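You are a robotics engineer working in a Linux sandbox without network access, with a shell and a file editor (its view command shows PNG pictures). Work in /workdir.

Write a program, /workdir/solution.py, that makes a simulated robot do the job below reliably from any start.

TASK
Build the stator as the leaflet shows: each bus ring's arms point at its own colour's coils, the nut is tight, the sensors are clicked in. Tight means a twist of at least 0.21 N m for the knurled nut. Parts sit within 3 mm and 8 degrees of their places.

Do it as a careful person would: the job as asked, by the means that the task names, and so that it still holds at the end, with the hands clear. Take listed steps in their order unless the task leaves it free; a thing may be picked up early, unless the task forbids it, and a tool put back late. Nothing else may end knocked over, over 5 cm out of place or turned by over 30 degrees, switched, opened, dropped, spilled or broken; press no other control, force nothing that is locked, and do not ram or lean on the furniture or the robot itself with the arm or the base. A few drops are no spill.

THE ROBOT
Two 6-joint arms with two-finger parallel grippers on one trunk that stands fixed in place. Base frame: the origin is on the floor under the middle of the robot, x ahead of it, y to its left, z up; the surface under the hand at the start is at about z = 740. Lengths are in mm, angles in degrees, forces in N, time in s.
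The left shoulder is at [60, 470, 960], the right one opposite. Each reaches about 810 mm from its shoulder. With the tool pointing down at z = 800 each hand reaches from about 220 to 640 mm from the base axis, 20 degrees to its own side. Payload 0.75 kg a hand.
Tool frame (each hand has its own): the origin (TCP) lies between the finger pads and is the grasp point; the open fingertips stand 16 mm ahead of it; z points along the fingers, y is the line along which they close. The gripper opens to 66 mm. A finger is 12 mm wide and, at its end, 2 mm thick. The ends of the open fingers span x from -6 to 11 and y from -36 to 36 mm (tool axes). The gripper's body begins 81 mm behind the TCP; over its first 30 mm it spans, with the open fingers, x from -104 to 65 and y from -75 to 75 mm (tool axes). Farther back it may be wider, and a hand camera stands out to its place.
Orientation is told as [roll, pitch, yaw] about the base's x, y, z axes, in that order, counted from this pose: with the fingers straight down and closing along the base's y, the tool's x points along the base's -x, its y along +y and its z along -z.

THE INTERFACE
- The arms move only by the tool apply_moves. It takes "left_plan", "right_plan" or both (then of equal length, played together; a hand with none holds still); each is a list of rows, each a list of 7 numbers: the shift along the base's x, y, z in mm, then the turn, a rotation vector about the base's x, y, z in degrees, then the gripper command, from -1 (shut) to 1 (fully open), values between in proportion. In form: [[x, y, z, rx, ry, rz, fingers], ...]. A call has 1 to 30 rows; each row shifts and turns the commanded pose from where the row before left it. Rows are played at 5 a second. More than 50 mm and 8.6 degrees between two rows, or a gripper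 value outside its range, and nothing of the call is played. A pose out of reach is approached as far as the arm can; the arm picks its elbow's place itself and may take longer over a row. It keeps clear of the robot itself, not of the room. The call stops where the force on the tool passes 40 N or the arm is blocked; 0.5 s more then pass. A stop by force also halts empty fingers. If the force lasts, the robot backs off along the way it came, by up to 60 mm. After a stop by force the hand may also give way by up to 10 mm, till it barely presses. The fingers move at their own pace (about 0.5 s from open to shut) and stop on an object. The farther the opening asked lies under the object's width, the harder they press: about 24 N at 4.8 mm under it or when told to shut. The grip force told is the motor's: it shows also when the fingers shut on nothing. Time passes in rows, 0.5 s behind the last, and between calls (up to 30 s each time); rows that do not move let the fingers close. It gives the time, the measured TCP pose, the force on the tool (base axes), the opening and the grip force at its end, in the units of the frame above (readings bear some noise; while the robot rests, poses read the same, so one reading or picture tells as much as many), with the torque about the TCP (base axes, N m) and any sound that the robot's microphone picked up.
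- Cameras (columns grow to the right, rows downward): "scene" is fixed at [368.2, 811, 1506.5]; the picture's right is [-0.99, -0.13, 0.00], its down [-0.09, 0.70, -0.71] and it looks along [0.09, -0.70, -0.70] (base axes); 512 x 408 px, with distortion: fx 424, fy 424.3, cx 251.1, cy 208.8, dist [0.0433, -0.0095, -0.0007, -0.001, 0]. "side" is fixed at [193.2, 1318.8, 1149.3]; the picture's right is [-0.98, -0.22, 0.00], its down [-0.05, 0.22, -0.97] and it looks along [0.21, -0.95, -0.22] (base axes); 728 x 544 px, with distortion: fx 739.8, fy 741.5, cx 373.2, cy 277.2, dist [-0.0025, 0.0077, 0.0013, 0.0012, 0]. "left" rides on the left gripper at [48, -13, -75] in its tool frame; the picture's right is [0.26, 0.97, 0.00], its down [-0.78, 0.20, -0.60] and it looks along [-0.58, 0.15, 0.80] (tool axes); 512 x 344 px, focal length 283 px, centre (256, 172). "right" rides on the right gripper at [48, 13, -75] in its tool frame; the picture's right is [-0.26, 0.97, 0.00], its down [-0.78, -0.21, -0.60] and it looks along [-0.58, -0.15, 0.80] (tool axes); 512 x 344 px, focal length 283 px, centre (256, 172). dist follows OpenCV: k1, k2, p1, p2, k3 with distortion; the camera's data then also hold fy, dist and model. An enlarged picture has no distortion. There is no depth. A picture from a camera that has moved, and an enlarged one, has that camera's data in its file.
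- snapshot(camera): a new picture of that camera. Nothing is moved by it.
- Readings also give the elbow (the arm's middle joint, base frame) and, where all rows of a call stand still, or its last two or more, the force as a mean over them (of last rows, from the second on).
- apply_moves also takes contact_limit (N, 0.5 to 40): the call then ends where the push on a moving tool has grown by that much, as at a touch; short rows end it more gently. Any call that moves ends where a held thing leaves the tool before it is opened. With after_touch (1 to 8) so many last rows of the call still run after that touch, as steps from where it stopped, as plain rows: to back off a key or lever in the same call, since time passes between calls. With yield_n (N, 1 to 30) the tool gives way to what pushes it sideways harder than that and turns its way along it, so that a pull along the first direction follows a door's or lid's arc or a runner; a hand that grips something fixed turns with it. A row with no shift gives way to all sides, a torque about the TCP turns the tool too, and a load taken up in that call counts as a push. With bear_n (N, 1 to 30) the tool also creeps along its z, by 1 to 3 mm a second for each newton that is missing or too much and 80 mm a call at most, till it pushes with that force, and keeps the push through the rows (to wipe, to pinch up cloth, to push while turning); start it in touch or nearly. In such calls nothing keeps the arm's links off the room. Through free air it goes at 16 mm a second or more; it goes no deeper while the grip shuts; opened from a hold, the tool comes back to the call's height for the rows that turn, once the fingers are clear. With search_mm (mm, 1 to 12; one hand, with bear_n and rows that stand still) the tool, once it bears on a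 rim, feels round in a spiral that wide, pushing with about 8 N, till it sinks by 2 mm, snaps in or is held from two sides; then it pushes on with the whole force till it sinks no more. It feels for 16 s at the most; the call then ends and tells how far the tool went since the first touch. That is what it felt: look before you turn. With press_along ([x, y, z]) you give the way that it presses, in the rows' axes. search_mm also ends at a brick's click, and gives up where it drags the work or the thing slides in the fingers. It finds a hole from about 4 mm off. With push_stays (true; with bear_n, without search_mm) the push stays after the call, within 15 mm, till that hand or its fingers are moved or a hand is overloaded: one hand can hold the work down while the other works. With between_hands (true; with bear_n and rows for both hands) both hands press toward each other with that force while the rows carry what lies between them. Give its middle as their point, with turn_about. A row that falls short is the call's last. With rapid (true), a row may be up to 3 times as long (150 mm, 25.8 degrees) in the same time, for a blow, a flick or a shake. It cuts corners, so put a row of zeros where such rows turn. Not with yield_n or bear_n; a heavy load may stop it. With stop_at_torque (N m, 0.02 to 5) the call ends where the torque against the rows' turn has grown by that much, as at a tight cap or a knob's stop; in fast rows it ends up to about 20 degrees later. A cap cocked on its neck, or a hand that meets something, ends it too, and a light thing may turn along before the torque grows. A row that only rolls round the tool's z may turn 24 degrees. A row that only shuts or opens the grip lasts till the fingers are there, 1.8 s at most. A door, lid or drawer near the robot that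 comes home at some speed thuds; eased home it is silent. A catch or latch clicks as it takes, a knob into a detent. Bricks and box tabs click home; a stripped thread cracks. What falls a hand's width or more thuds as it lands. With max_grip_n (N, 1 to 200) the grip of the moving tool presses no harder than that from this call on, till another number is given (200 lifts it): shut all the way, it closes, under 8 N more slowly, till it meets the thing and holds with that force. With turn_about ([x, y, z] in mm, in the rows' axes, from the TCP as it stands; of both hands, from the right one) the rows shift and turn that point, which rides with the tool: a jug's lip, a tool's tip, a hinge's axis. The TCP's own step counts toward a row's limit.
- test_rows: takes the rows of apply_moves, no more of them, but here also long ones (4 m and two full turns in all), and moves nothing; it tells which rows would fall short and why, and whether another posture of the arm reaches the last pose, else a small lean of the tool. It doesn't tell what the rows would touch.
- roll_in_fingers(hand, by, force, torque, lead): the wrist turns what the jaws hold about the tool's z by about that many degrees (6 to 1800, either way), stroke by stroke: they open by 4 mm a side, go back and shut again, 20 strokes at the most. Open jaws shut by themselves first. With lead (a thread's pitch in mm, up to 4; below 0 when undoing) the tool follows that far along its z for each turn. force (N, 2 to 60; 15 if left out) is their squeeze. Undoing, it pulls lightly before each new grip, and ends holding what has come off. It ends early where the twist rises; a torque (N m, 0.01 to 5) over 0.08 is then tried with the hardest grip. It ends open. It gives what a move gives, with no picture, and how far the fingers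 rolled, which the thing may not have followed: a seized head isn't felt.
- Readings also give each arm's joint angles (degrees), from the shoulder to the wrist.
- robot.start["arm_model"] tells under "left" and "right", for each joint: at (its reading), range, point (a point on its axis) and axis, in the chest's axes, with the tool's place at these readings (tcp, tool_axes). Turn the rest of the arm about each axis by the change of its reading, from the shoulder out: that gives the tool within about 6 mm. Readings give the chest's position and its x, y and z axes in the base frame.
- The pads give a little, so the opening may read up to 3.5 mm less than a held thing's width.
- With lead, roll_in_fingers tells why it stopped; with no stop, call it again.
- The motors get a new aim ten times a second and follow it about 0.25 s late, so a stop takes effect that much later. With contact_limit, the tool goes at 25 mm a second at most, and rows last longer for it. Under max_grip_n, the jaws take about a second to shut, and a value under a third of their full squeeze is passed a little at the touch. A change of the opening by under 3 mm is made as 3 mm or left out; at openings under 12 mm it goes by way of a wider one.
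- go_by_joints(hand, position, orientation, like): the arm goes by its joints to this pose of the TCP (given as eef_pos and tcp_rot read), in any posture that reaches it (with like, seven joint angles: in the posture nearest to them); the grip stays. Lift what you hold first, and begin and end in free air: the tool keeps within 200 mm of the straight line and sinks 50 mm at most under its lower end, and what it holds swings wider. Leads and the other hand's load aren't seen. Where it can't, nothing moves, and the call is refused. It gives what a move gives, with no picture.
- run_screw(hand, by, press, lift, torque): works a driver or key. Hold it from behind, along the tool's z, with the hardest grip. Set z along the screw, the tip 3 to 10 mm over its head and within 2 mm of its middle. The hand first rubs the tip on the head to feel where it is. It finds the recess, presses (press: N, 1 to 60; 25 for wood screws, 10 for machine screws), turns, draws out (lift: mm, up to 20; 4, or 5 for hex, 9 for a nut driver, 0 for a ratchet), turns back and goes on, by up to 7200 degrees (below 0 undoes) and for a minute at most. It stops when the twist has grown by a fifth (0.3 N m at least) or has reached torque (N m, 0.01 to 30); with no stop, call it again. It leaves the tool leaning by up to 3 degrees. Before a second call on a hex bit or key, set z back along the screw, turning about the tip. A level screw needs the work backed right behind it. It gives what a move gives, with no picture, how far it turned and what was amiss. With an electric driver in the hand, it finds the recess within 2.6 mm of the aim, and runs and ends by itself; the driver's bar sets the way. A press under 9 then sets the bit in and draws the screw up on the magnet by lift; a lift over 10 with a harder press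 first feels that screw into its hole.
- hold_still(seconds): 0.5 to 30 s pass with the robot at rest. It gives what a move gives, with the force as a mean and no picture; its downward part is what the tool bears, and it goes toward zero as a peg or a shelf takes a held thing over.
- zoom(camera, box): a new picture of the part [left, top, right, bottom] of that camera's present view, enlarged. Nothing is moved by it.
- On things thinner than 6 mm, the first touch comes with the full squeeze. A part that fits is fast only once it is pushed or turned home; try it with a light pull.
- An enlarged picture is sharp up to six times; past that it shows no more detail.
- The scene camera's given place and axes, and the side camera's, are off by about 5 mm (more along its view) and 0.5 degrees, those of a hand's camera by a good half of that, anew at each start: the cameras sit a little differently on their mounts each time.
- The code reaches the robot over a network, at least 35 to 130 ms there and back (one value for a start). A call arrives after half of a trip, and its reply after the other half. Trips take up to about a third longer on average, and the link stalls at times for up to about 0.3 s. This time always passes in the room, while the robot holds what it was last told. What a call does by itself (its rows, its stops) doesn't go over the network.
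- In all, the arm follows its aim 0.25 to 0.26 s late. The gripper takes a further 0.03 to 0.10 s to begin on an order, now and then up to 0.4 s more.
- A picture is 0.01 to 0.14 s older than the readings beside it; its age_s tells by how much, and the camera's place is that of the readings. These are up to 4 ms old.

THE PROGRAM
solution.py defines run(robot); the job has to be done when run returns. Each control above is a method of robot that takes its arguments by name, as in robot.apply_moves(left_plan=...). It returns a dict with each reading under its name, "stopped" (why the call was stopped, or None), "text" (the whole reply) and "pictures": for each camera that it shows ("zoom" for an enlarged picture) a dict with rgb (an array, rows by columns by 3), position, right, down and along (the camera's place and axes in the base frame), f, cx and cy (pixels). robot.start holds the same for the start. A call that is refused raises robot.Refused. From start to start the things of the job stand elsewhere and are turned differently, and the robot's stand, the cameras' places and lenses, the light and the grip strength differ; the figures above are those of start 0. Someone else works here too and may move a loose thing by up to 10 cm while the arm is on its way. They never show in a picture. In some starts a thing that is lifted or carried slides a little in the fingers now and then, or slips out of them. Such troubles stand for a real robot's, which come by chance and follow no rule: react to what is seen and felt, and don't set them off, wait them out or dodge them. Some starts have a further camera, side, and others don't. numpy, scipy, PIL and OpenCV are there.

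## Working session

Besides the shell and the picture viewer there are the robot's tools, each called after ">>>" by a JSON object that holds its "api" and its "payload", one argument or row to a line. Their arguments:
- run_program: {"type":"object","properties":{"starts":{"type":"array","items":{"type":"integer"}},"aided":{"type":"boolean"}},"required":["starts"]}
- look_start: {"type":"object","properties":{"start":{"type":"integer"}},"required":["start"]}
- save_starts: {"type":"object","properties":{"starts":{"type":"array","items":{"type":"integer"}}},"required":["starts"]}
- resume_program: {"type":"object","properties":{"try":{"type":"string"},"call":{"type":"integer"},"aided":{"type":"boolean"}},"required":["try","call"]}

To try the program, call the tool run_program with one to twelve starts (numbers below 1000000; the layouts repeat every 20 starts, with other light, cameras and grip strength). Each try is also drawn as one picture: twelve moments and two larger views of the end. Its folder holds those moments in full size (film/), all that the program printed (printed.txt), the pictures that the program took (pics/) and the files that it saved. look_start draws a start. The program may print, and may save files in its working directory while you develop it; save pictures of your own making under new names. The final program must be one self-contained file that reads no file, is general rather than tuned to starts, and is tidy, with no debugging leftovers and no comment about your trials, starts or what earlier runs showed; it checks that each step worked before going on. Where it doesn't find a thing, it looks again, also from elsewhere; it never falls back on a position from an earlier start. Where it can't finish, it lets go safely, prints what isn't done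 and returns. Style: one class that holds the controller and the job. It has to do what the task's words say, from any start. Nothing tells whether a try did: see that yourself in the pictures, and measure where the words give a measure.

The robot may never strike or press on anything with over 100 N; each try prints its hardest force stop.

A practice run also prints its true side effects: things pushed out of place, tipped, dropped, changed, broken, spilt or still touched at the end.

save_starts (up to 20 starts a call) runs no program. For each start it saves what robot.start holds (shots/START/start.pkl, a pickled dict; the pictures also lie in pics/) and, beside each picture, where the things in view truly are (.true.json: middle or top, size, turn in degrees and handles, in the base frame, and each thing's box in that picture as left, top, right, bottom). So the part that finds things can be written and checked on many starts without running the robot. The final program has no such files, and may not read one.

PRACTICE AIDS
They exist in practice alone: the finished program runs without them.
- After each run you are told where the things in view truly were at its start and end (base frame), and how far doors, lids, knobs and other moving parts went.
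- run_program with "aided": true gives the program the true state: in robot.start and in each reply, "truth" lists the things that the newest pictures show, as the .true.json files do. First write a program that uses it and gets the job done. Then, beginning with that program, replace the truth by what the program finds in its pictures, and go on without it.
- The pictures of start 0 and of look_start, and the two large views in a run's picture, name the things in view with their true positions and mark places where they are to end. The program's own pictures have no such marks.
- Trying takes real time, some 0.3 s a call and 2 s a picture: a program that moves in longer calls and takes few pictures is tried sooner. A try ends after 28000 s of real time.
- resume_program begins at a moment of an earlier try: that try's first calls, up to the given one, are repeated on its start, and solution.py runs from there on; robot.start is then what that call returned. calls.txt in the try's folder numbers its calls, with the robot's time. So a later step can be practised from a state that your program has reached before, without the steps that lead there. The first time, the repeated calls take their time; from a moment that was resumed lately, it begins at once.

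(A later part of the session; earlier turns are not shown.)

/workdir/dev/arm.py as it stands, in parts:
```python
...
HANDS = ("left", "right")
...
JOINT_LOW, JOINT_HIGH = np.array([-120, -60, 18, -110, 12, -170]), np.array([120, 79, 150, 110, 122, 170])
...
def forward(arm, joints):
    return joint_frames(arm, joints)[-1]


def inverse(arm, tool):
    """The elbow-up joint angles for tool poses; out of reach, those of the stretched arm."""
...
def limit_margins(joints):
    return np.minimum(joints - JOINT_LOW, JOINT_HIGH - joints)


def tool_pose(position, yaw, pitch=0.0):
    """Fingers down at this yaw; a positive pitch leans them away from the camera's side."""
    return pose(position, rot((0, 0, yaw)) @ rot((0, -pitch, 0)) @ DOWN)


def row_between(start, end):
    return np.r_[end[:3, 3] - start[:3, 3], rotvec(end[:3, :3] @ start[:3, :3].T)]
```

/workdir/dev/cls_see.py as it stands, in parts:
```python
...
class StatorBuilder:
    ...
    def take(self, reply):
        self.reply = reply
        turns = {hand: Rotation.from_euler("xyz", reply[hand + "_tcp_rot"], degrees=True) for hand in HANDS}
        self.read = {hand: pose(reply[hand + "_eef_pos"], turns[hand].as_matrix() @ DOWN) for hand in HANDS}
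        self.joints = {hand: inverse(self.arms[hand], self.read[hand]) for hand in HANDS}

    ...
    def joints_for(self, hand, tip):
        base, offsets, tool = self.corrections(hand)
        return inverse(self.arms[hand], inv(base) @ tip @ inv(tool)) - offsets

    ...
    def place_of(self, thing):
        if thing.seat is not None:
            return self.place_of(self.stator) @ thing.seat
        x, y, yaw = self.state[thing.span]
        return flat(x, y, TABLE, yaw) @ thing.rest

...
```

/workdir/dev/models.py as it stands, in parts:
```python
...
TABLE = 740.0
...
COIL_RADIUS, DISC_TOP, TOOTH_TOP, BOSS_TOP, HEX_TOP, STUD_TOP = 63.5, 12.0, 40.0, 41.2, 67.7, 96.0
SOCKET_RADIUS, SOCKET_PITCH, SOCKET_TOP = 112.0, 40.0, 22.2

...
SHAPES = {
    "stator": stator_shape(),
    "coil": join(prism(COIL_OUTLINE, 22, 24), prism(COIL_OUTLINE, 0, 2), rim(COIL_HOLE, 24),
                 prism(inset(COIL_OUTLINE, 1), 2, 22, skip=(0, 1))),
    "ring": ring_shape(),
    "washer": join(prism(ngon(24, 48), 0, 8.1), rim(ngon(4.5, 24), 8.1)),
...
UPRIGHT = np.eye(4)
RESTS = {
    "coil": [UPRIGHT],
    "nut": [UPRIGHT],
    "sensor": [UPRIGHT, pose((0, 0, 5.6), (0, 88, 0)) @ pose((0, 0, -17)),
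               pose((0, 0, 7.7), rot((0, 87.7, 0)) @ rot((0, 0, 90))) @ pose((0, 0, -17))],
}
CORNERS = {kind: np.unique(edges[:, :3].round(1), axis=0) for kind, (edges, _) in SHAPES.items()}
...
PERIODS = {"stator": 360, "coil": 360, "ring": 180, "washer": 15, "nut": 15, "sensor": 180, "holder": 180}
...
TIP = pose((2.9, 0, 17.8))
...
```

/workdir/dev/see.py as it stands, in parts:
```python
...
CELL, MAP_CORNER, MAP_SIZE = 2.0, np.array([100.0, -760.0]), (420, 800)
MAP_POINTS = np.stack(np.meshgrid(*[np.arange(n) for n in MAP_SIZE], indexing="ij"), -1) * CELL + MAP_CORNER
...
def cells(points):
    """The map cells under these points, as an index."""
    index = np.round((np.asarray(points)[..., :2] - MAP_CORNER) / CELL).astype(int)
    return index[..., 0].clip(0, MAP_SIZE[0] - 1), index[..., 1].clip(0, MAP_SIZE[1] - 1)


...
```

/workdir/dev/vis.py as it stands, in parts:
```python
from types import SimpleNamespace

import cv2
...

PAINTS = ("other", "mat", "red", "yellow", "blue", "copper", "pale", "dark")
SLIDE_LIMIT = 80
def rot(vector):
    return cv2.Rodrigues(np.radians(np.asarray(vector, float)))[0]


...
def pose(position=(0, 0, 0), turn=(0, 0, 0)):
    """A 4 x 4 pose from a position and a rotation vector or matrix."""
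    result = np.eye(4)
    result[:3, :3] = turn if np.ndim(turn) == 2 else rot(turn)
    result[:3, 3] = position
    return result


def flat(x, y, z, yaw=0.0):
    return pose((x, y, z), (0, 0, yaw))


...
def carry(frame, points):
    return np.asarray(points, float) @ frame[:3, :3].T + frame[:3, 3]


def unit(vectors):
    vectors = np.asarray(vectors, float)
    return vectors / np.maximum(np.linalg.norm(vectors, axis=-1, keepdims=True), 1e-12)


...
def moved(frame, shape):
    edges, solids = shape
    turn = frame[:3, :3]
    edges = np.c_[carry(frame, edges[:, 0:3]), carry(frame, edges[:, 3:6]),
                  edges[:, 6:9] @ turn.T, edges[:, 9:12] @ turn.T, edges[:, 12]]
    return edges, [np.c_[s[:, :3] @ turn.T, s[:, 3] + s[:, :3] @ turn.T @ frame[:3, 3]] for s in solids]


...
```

>>> {"api": "run_program", "payload": {
  "starts": [1]
}}

```text
start 1: the program ran to its end; ended at 19 s after 29 calls; force stops 0; side effects: none; picture: runs/011_start1/film.png
truly, at the start (base frame, mm): stator back iron middle [430.0, 140.0, 789.0], turned -90.0 degrees; red coil middle [451.0, 304.0, 752.0], turned 176.0 degrees; red coil middle [413.0, -99.0, 752.0], turned 67.0 degrees; yellow coil middle [354.0, 330.0, 752.0], turned 83.0 degrees; yellow coil middle [290.0, -97.0, 752.0], turned -22.0 degrees; blue coil middle [435.0, 495.0, 752.0], turned 55.0 degrees; blue coil middle [324.0, -268.0, 752.0], turned 160.0 degrees; red coil middle [288.0, 402.0, 752.0], turned -139.0 degrees; red coil middle [348.0, -172.0, 752.0], turned -104.0 degrees; yellow coil middle [424.0, 402.0, 752.0], turned -88.0 degrees; yellow coil middle [277.0, 31.0, 752.0], turned 10.0 degrees; blue coil middle [384.0, 575.0, 752.0], turned 112.0 degrees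; blue coil middle [483.0, -19.0, 752.0], turned 64.0 degrees; red bus ring middle [626.0, 419.0, 744.0], turned 120.0 degrees; yellow bus ring middle [662.0, 560.0, 744.0], turned 168.0 degrees; blue bus ring middle [566.0, 302.0, 744.0], turned -176.0 degrees
truly, at the end (base frame, mm): stator back iron middle [430.0, 140.0, 789.0], turned -90.0 degrees; red coil middle [451.0, 304.0, 752.0], turned 176.0 degrees; red coil middle [413.0, -99.0, 752.0], turned 67.0 degrees; yellow coil middle [354.0, 330.0, 752.0], turned 83.0 degrees; yellow coil middle [290.0, -97.0, 752.0], turned -22.0 degrees; blue coil middle [435.0, 495.0, 752.0], turned 55.0 degrees; blue coil middle [324.0, -268.0, 752.0], turned 160.0 degrees; red coil middle [288.0, 402.0, 752.0], turned -139.0 degrees; red coil middle [348.0, -172.0, 752.0], turned -104.0 degrees; yellow coil middle [424.0, 402.0, 752.0], turned -88.0 degrees; yellow coil middle [277.0, 31.0, 752.0], turned 10.0 degrees; blue coil middle [384.0, 575.0, 752.0], turned 112.0 degrees; blue coil middle [483.0, -19.0, 752.0], turned 64.0 degrees; red bus ring middle [626.0, 419.0, 744.0], turned 120.0 degrees; yellow bus ring middle [662.0, 560.0, 744.0], turned 168.0 degrees; blue bus ring middle [566.0, 302.0, 744.0], turned -176.0 degrees
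540 790 0 [-25.   60.3  53.6   0.   66.1  -0. ] every row is in reach
    [-24.9, 50.5, 0.0, 64.6, -0.5, 66.6, 0.3] [ -4.5   1.8 -12.6   0.3   1.8   0. ] None [-12.1, 5.5, 2.4]
560 790 0 [-25.   65.   44.5   0.   70.6  -0. ] every row is in reach
    [-25.1, 53.7, 0.0, 55.9, 0.3, 70.6, -0.4] [-1.   0.2 -0.6  0.4  0.1  0.1] None [-13.8, 6.4, 1.1]
575 790 0 [-25.   69.1  36.3   0.   74.6   0. ] every row is in reach
    [-25.1, 57.9, 0.0, 47.3, 0.1, 74.7, -0.2] [-0.1 -1.   0.3  0.  -0.1  0. ] None [-15.4, 7.2, 1.9]
585 790 0 [-25.   72.5  29.6   0.   78.   -0. ] every row is in reach
    [-25.0, 61.0, 0.0, 41.5, 0.1, 77.4, -0.1] [-0.4  0.8 -1.1  0.  -0.1  0.1] None [-16.9, 8.4, 1.4]
595 790 0 [-25.   76.8  21.    0.   82.3   0. ] every row is in reach
    [-25.0, 65.0, 0.0, 33.3, -0.1, 81.7, 0.2] [-0.9  0.5 -0.4 -0.1 -0.  -0.2] None [-17.3, 8.8, 1.4]
600 790 0 [-25.   79.8  14.9   0.   85.3   0. ] every row is in reach
    [-25.0, 69.3, 0.0, 24.5, -0.1, 86.6, 0.2] [-0.4  0.3  0.4  0.   0.3 -0.2] None [-15.5, 7.8, 0.6]
560 790 0 [-25.   65.   44.5   0.   70.6  -0. ] every row is in reach
    [-25.0, 54.9, 0.0, 55.0, 0.0, 70.8, 0.1] [-0.3 -0.1 -7.9  0.3  0.5 -0.2] None [16.9, -8.0, -4.8]
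575 762 0 [-25.   71.7  36.7   0.   71.6   0. ] every row is in reach
    [-25.0, 60.5, 0.0, 46.7, 0.0, 72.4, 0.0] [ 3.1 -1.2  5.2 -0.2 -0.4  0. ] None [-15.8, 6.6, 2.1]
590 762 0 [-25.   76.8  26.3   0.   76.9  -0. ] every row is in reach
    [-25.0, 65.1, 0.0, 38.7, 0.0, 76.2, -0.2] [-1.3  0.6 -0.2 -0.  -0.1  0.2] None [-15.7, 7.6, 3.7]
560 800 20 [-25.   51.6  71.2   0.   37.2  -0. ] every row is in reach
    [-25.1, 40.1, 0.0, 82.7, 0.0, 37.1, 0.1] [-0.7 -0.9  1.4  0.  -0.2 -0.3] None [12.4, -5.2, -5.3]
690 762 40 [-25.   73.2  43.1   0.   23.6  -0. ] every row is in reach
    [-25.1, 62.5, 0.0, 53.3, -0.2, 24.0, 0.1] [ 1.8 -1.8  0.5 -0.2 -0.1 -0.1] None [-13.4, 5.7, 4.3]
710 762 45 [-25.   76.6  38.7  -0.   19.7   0. ] every row is in reach
    [-25.0, 65.5, 0.0, 49.7, -0.2, 19.9, 0.0] [-0.2 -0.6 -0.6 -0.1  0.   0. ] None [-13.8, 6.0, 5.2]
725 762 50 [-25.   79.1  36.   -0.   14.9   0. ] every row is in reach
    [-25.0, 68.0, 0.0, 47.3, -0.2, 14.9, 0.3] [-0.7 -0.1 -1.5  0.2  0.  -0.1] None [-15.0, 6.3, 5.2]
500 900 0 [-25.   43.7  62.1   0.   74.2   0. ] every row is in reach
    [-24.9, 32.3, 0.0, 74.1, 0.1, 74.2, -0.4] [-2.6  2.7 -2.5  0.3  0.4  0.4] None [13.0, -6.4, -1.8]
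```

```bash
cd /workdir && cat > dev/plan.py <<'EOF'
from see import *  # dev

PARK = {"left": (330, 520, 980), "right": (330, -520, 980)}
HARD_MARGIN, SOFT_MARGIN = np.array([3, 0.8, 3, 5, 3, 4]), np.array([10, 6, 14, 25, 15, 15])
LOOK_BACK = pose((0, 0, -45))
RADII = {kind: np.hypot(*corners[:, :2].T).max() for kind, corners in CORNERS.items()} | {"sensor": 19.0}
STATOR_CIRCLES = np.array([[0, 0, 92], [103, -35, 35], [103, 35, 35]])


def coil_seats(*angles):
    return [flat(0, 0, DISC_TOP, angle) @ pose((COIL_RADIUS, 0, 0)) for angle in angles]


STEPS = [("coil", "red", coil_seats(-15, 15, 165, 195)),
         ("coil", "yellow", coil_seats(45, 75, 225, 255)),
         ("coil", "blue", coil_seats(105, 135, 285, 315)),
         ("ring", "red", [flat(0, 0, BOSS_TOP, 0)]),
         ("ring", "yellow", [flat(0, 0, BOSS_TOP + 9, 60)]),
         ("ring", "blue", [flat(0, 0, BOSS_TOP + 18, 120)]),
         ("washer", None, [flat(0, 0, BOSS_TOP + 27)]),
         ("nut", None, [flat(0, 0, BOSS_TOP + 35)]),
         ("sensor", None, [flat(SOCKET_RADIUS, k * SOCKET_PITCH, SOCKET_FLOOR, 0) for k in (-1, 0, 1)])]
ENTRIES = {"coil": TOOTH_TOP, "ring": HEX_TOP, "washer": STUD_TOP, "nut": STUD_TOP, "sensor": SOCKET_TOP}


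def headings(*angles):
    return [rot((0, 0, angle))[:, 0] for angle in angles]


# Ways to pinch a part: its point between the pads, the lines to close along, its width, how far
# the tips may pass that point, and how much worse than the best way this is.
PINCHES = {
    "coil": [((0, 0, 12), headings(0), 42, 3, 0.0), ((0, 0, 12), headings(90), 44, 1, 0.6),
             ((0, 0, 12), [(0, 0, 1)], 24, 6, 0.3)],
    "ring": [((0, 0, 4.5), headings(90), 52, 3, 0.0), ((0, 0, 4.5), headings(48, 69, 111, 132), 52, 3, 0.2)],
    "washer": [((0, 0, 4), headings(*range(0, 180, 30)), 48, 2.5, 0.0)],
    "nut": [((0, 0, 9.5), headings(*range(0, 180, 30)), 32, 5, 0.0)],
    "sensor": [((0, 0, 27), headings(90), 15.8, 4, 0.0), ((0, 0, 27), headings(0), 11.4, 4, 0.1)],
    "stator": [((0, 0, 28), headings(*range(0, 180, 15)), 46, 6, 0.0)],
}


def grasps_of(kind):
    """Fingertip poses in a part's frame that suit one of its rests, with widths and costs."""
    grasps = []
    for rest, (middle, lines, width, depth, cost) in product(RESTS.get(kind, [UPRIGHT]), PINCHES[kind]):
        up, height = rest[2, :3], carry(rest, middle)[2]
        for line, flip, tilt in product(np.array(lines, float), (1, -1), range(-50, 51, 10)):
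            if abs(line @ up) < 0.35:
                along = rot(line * tilt) @ unit(line * (line @ up) - up)
                axes = np.c_[np.cross(flip * line, along), flip * line, along]
                beyond = min(depth, (height - 1.5 - 5.2 * abs(axes[:, 0] @ up)) / -(along @ up))
                aside = TIP[0, 3] if kind == "nut" else 0
                grasps.append(SimpleNamespace(pose=pose(middle, axes) @ pose((aside, 0, beyond)), width=width,
                                              cost=cost, final=along[2] < -0.9999 and cost < 0.3))
    return grasps


GRASPS = {kind: grasps_of(kind) for kind in PINCHES}
BODY = np.array([*product(np.linspace(-107, 62, 9), np.linspace(-75, 75, 7), [-99]),
                 *product([-138, -60, 62], np.linspace(-60, 60, 5), [-129, -170]),
                 *product([35, 62], [-30, 0, 30], [-86]), *product([-45, 45], [-45, 0, 45], [-215])])


def finger_points(opening):
    return np.array([[x, side * (opening / 2 + y), -back]
                     for back in (0, 6, 13, 21, 30, 41, 55, 75) for side in (-1, 1)
                     for x in (-5.2 - 0.15 * back, 0, 5.2 + 0.22 * back) for y in (0, 0.9 + 0.39 * back)])


def grown(image, by):
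    size = 2 * int(round(by / CELL)) + 1
    return cv2.dilate(image.astype(np.float32), cv2.getStructuringElement(cv2.MORPH_ELLIPSE, (size, size)))


def raise_heights(heights, kind, place):
    """Enters a thing into a map of heights over the bench."""
    corners = carry(place, CORNERS[kind])
    window = tuple(slice(index.min(), index.max() + 1) for index in cells(corners))
    for planes in moved(place, SHAPES[kind])[1]:
        rise = np.where(np.abs(planes[:, 2]) < 1e-6, 1e-6, planes[:, 2])
        limits = (planes[:, 3] + 0.5 - MAP_POINTS[window] @ planes[:, :2].T) / rise
        top, bottom = limits[..., rise > 0].min(-1), limits[..., rise < 0].max(-1)
        heights[window] = np.maximum(heights[window], np.where(top > bottom, top - TABLE, 0))


def clearance(heights, tips, points):
    """For each fingertip pose, how far these points of the hand stay above the height map."""
    result = np.empty(len(tips))
    for k in range(0, len(tips), 2000):
        spots = points @ tips[k:k + 2000, :3, :3].transpose(0, 2, 1) + tips[k:k + 2000, None, :3, 3]
        result[k:k + 2000] = (spots[..., 2] - TABLE - heights[cells(spots)]).min(1)
    return result


def raised(frame, by):
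    return pose((0, 0, by)) @ frame


def to_segments(points, start, shifts):
    """The distance of each point from each straight way that begins at start."""
    away = points[:, None] - start
    share = ((away * shifts).sum(-1) / np.maximum((shifts ** 2).sum(-1), 1e-9)).clip(0, 1)
    return np.linalg.norm(away - share[..., None] * shifts, axis=-1)
EOF
cat > dev/cls_move.py <<'EOF'
    # ---- Moving

    def play(self, hand, rows, **options):
        """Plays rows; raises Trouble where the robot stops them."""
        for k in range(0, len(rows), 30):
            self.take(self.robot.apply_moves(**{hand + "_plan": rows[k:k + 30]}, **options))
            if self.reply["stopped"]:
                self.command[hand] = self.read[hand]
                raise Trouble(self.reply["stopped"])

    def line(self, hand, start, end, step):
        """Joint angles that take the fingertips straight from one posture to another, easing out."""
        shares = np.linspace(0, 1, 9)
        tips = [self.tip(hand, start + share * (end - start)) for share in shares]
        turn = 8 * max(np.linalg.norm(row_between(a, b)[3:]) for a, b in zip(tips, tips[1:]))
        first, shift = tips[0][:3, 3], tips[-1][:3, 3] - tips[0][:3, 3]
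        steps = np.ones(int(np.ceil(max(np.linalg.norm(shift) / step, turn / 7.5) + 0.6)))
        steps[-1] = 0.35
        path = []
        for share in np.cumsum(steps) / steps.sum():
            blend = start + share * (end - start)
            joints = self.joints_for(hand, pose(first + share * shift, self.tip(hand, blend)[:3, :3]))
            path.append(joints if limit_margins(joints).min() > 0 and np.abs(joints - blend).max() < 60 else blend)
        return path

    def move(self, hand, *goals, step=44.0, free=True):
        """Moves the fingertips through these poses. Each joint is led by as much as it has been trailing."""
        path = [self.joints[hand]]
        for goal in goals:
            path += self.line(hand, path[-1], self.joints_for(hand, goal).clip(JOINT_LOW, JOINT_HIGH), step)
        arm, lead = self.arms[hand], self.lead[hand]
        aim, reached, run, rows = inverse(arm, self.command[hand]), path[0], np.zeros(6), []
        for joints in path[1:]:
            change = joints - reached
            moving = np.abs(change) > 0.02
            run = np.where(moving, np.where(change * run > 0, run, 0) + change, run)
            reached = np.where(moving, joints, reached)
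            aim = np.where(moving, joints + np.where(change > 0, lead[1], lead[0]), aim)
            aim = aim.clip(JOINT_LOW - 4, JOINT_HIGH + 1)
            row = row_between(self.command[hand], forward(arm, aim))
            parts = int(np.ceil(max(np.linalg.norm(row[:3]) / 49.5, np.linalg.norm(row[3:]) / 8.5, 0.5)))
            rows += [[*map(float, row / parts), self.opening[hand] / 33 - 1]] * parts
            self.command[hand] = forward(arm, aim)
        self.play(hand, rows)
        self.note("move", hand, goals[-1], aim, run, lead.copy(), free, len(rows))  # log
        if free:
            for joint in np.flatnonzero(run):
                side = int(run[joint] > 0)
                change = np.clip(aim[joint] - self.joints[hand][joint] - lead[side, joint], -1.2, 1.2)
                lead[side, joint] += change
                lead[1 - side, joint] += 0.5 * change * (abs(run[joint]) > 5)
                if lead[1, joint] < lead[0, joint]:
                    lead[1 - side, joint] = lead[side, joint]

    def settle(self, hand, goal, within, tries=4):
        """Moves to a pose and corrects until the readings agree with it."""
        for _ in range(tries):
            self.move(hand, goal, step=20.0)
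            miss = row_between(self.tip(hand), goal)
            if np.linalg.norm(miss[:2]) < within and abs(miss[2]) < 2 * within and np.abs(miss[3:]).max() < 1.2 * within:
                break

    def fingers(self, hand, opening):
        self.opening[hand] = float(np.clip(opening, 0, 66))
        self.play(hand, [[0.0] * 6 + [self.opening[hand] / 33 - 1]])
        return self.reply[hand + "_opening"]

    def travel(self, hand, goal, margin=12.0):
        """Goes to a pose, no higher over the things between than it has to. The other arm makes room first."""
        other = HANDS[hand == "left"]
        if not self.parked[other]:
            self.park(other)
        self.parked[hand] = False
        self.cross(hand, goal, margin)

    def cross(self, hand, goal, margin):
        start = self.tip(hand)
        path = self.line(hand, self.joints[hand], self.joints_for(hand, goal), 8.0)
        tips = np.array([self.tip(hand, joints) for joints in path])
        points = [BODY, finger_points(self.opening[hand])]
        if self.held:
            points.append(carry(self.held.grip, CORNERS[self.held.kind]))
        lacking = margin - clearance(grown(self.heights(), 14), tips, np.vstack(points))
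        height = (tips[:, 2, 3] + lacking)[lacking > 0].max(initial=0)
        over = [raised(end, height - end[2, 3]) for end in (start, goal) if height > end[2, 3]]
        self.move(hand, *over, goal)

    def park(self, hand):
        self.parked[hand] = True
        self.cross(hand, tool_pose(PARK[hand], 0), 25.0)
EOF
cat > dev/cls_plan.py <<'EOF'
    # ---- Planning

    def loose(self, kind=None, colour=None):
        return [thing for thing in self.things if thing.seat is None and thing.kind in ENTRIES
                and (kind is None or (thing.kind, thing.colour) == (kind, colour))]

    def heights(self, *without):
        heights = self.backdrop.copy()
        for thing in self.things:
            if thing is not self.held and thing not in without:
                raise_heights(heights, thing.kind, self.place_of(thing))
        return heights

    def strain(self, hand, tips):
        """How near to its limits an arm comes for these poses; infinite beyond them."""
        margins = limit_margins(self.joints_for(hand, tips))
        cost = (np.maximum(1 - margins / SOFT_MARGIN, 0) ** 2).sum(-1)
        return np.where((margins < HARD_MARGIN).any(-1), np.inf, cost)

    def grasp_costs(self, thing, places, maps):
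        """How awkward each grasp is for each hand at each place, as [hand, place, grasp]."""
        fine, coarse = maps
        costs = np.full((2, len(places), len(GRASPS[thing.kind])), np.inf)
        for index, grasp in enumerate(GRASPS[thing.kind]):
            tips = places @ grasp.pose
            at = np.flatnonzero((tips[:, 2, 2] < -0.45) & (np.abs(tips[:, 2, 1]) < 0.35))
            strains = np.array([np.maximum(self.strain(hand, tips[at]), self.strain(hand, tips[at] @ LOOK_BACK))
                                for hand in HANDS])
            reached = np.isfinite(strains).any(0)
            at, strains = at[reached], strains[:, reached]
            tips, fingers = tips[at], finger_points(min(grasp.width + 14, 66))
            body = np.minimum(clearance(coarse, tips, BODY), clearance(coarse, tips @ LOOK_BACK, BODY))
            cost = grasp.cost + 1.5 * (1 + tips[:, 2, 2]) + 0.5 * (clearance(coarse, tips, fingers) < 0)
            cost += np.maximum(20 - body, 0) / 40
            costs[:, at, index] = np.where((body > 4) & (clearance(fine, tips, fingers) > 0.3), cost + strains, np.inf)
        return costs

    def seat_options(self, thing, seat):
        period = max(PERIODS[thing.kind], 30)
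        return [seat @ flat(0, 0, 0, yaw) for yaw in range(0, 360, period)]

    def seat_costs(self, thing, seats, coarse):
        """How awkward it is for the left hand to bring a part to each seat with each grasp, as [seat, grasp]."""
        grasps, places = GRASPS[thing.kind], self.place_of(self.stator) @ np.array(seats)
        costs = np.full((len(seats), len(grasps)), np.inf)
        for index, grasp in enumerate(grasps):
            if grasp.final:
                tips = places @ grasp.pose
                costs[:, index] = np.maximum(self.strain("left", tips), self.strain("left", raised(tips, 60)))
                costs[clearance(coarse, tips, BODY) < 4, index] = np.inf
                if thing.kind == "nut":
                    costs[:, index] += np.abs(self.joints_for("left", tips)[:, 5]) / 200
        return costs

    def free_places(self, thing, heights, keep_out):
        """Poses in which a part may be put down near its place or between the arms, and how cramped they are."""
        free = self.bench & (heights < 1) & ~keep_out
        room = CELL * cv2.distanceTransform(free.astype(np.uint8), cv2.DIST_L2, 5)[::10, ::10] - RADII[thing.kind]
        spots = MAP_POINTS[::10, ::10]
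        farther = np.max([np.linalg.norm(spots - arm[0][:2], axis=2) for arm in self.arms.values()], 0)
        away = np.linalg.norm(spots - self.place_of(thing)[:2, 3], axis=2)
        sparse = np.indices(away.shape).sum(0) % 2 == 0
        usable = (room > 10) & ((farther < 690) | (sparse & (away < 230))) & (away > 15)
        turned = [flat(0, 0, 0, yaw) @ rest for rest in RESTS.get(thing.kind, [UPRIGHT])[:2 if thing.kind == "sensor" else 1]
                  for yaw in range(0, max(PERIODS[thing.kind], 30) if rest[2, 2] > 0.9 else 360, 30)]
        places = np.array([pose((x, y, TABLE)) for x, y in spots[usable]]).reshape(-1, 1, 4, 4) @ np.array(turned)
        cramped = np.maximum(35 - room[usable], 0) / 40 + away[usable] / 1500
        return places.reshape(-1, 4, 4), np.repeat(cramped, len(turned))

    def route(self, thing, seats=None, keep_out=False, direct=False):
        """The first hop on the cheapest way of a part to one of these seats, or else to a handier place.

        A part that the left hand can't take upright as it lies gets there by way of places on the bench."""
        grasps, heights = GRASPS[thing.kind], self.heights(thing)
        maps = grown(heights, 4), grown(heights, 14)
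        now = self.grasp_costs(thing, self.place_of(thing)[None], maps)[:, 0] + thing.failures
        finish = np.full(now.shape, np.inf)
        if seats:
            options = [(seat, option) for seat in seats for option in self.seat_options(thing, seat)]
            at_seats = self.seat_costs(thing, [option for _, option in options], grown(self.backdrop, 14))
            finish[0], index = at_seats.min(0), np.argmin(now[0] + at_seats.min(0))
            cost = now[0, index] + finish[0, index]
            if cost < 1.6 or direct:
                return SimpleNamespace(cost=cost, thing=thing, hand="left", index=index, place=None,
                                       seat=options[np.argmin(at_seats[:, index])])
        else:
            finish[0] = [0 if grasp.final else np.inf for grasp in grasps]
        places, cramped = self.free_places(thing, heights, keep_out)
        costs, onward = self.grasp_costs(thing, places, maps), finish
        for _ in range(3):
            ready = 1 + cramped + np.minimum((costs + onward[:, None]).min((0, 2)), np.inf if seats else 9)
            via = costs + ready[:, None]
            onward = np.minimum(finish, via.min(1, initial=np.inf))
        totals = now + via.min(1, initial=np.inf)
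        side, index = np.unravel_index(np.argmin(totals), totals.shape)
        if seats and not totals[side, index] < cost:
            return self.route(thing, seats, direct=True)
        place = places[np.argmin(via[side, :, index])] if len(places) else None
        return SimpleNamespace(cost=totals[side, index], thing=thing, hand=HANDS[side], index=index, place=place, seat=None)

    def overreach(self, shifts):
        """How far the farthest seat would lie beyond the left arm's easy reach, were the stator shifted so."""
        shoulder, (_, upper, fore, *_) = self.arms["left"]
        seats = carry(self.place_of(self.stator), [seat[:3, 3] for *_, seats in STEPS for seat in seats])
        return np.linalg.norm(seats[:, None, :2] + shifts - shoulder[:2], axis=2).max(0) - 0.965 * (upper + fore)

    def stator_way(self):
        """The handiest shift that brings the stator into reach, the parts in its way, and the ground it sweeps."""
        shifts = np.array([*product(range(-300, 301, 10), repeat=2)], float)
        shifts = shifts[self.overreach(shifts) < -12]
        circles = [(carry(self.place_of(self.stator), (x, y, 0))[:2], radius) for x, y, radius in STATOR_CIRCLES]
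        things = [thing for thing in self.things if thing.seat is None and thing is not self.stator]
        middles = np.array([self.place_of(thing)[:2, 3] for thing in things]).reshape(-1, 2)
        gaps = np.min([to_segments(middles, middle, shifts) - radius for middle, radius in circles], 0)
        hits = gaps - np.array([RADII[thing.kind] for thing in things]).reshape(-1, 1) < 8
        room = CELL * cv2.distanceTransform(self.bench.astype(np.uint8), cv2.DIST_L2, 5)
        overhang = np.max([radius - room[cells(middle + shifts)] for middle, radius in circles], 0).clip(0)
        weights = np.array([100 if thing.kind in ENTRIES else 5000 for thing in things])
        best = np.argmin(np.linalg.norm(shifts, axis=1) + weights @ hits + 20 * overhang - 0.3 * shifts[:, 1])
        swept = np.any([to_segments(MAP_POINTS.reshape(-1, 2), middle, shifts[[best]]) < radius + 5
                        for middle, radius in circles], 0)
        return shifts[best], [thing for thing, hit in zip(things, hits[:, best]) if hit], swept.reshape(MAP_SIZE)
EOF
python3 - <<'EOF'
p='/workdir/dev/vis.py'; s=open(p).read()
s=s.replace("from types import SimpleNamespace\n","from itertools import product\nfrom types import SimpleNamespace\n",1).replace('PAINTS = (','Trouble = RuntimeError\nPAINTS = (',1)
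open(p,'w').write(s)
p='/workdir/dev/models.py'; s=open(p).read()
s=s.replace("SOCKET_RADIUS, SOCKET_PITCH, SOCKET_TOP = 112.0, 40.0, 22.2","SOCKET_RADIUS, SOCKET_PITCH, SOCKET_TOP, SOCKET_FLOOR = 112.0, 40.0, 22.2, 8.0")
open(p,'w').write(s)
EOF
```

```text
(no output)
```

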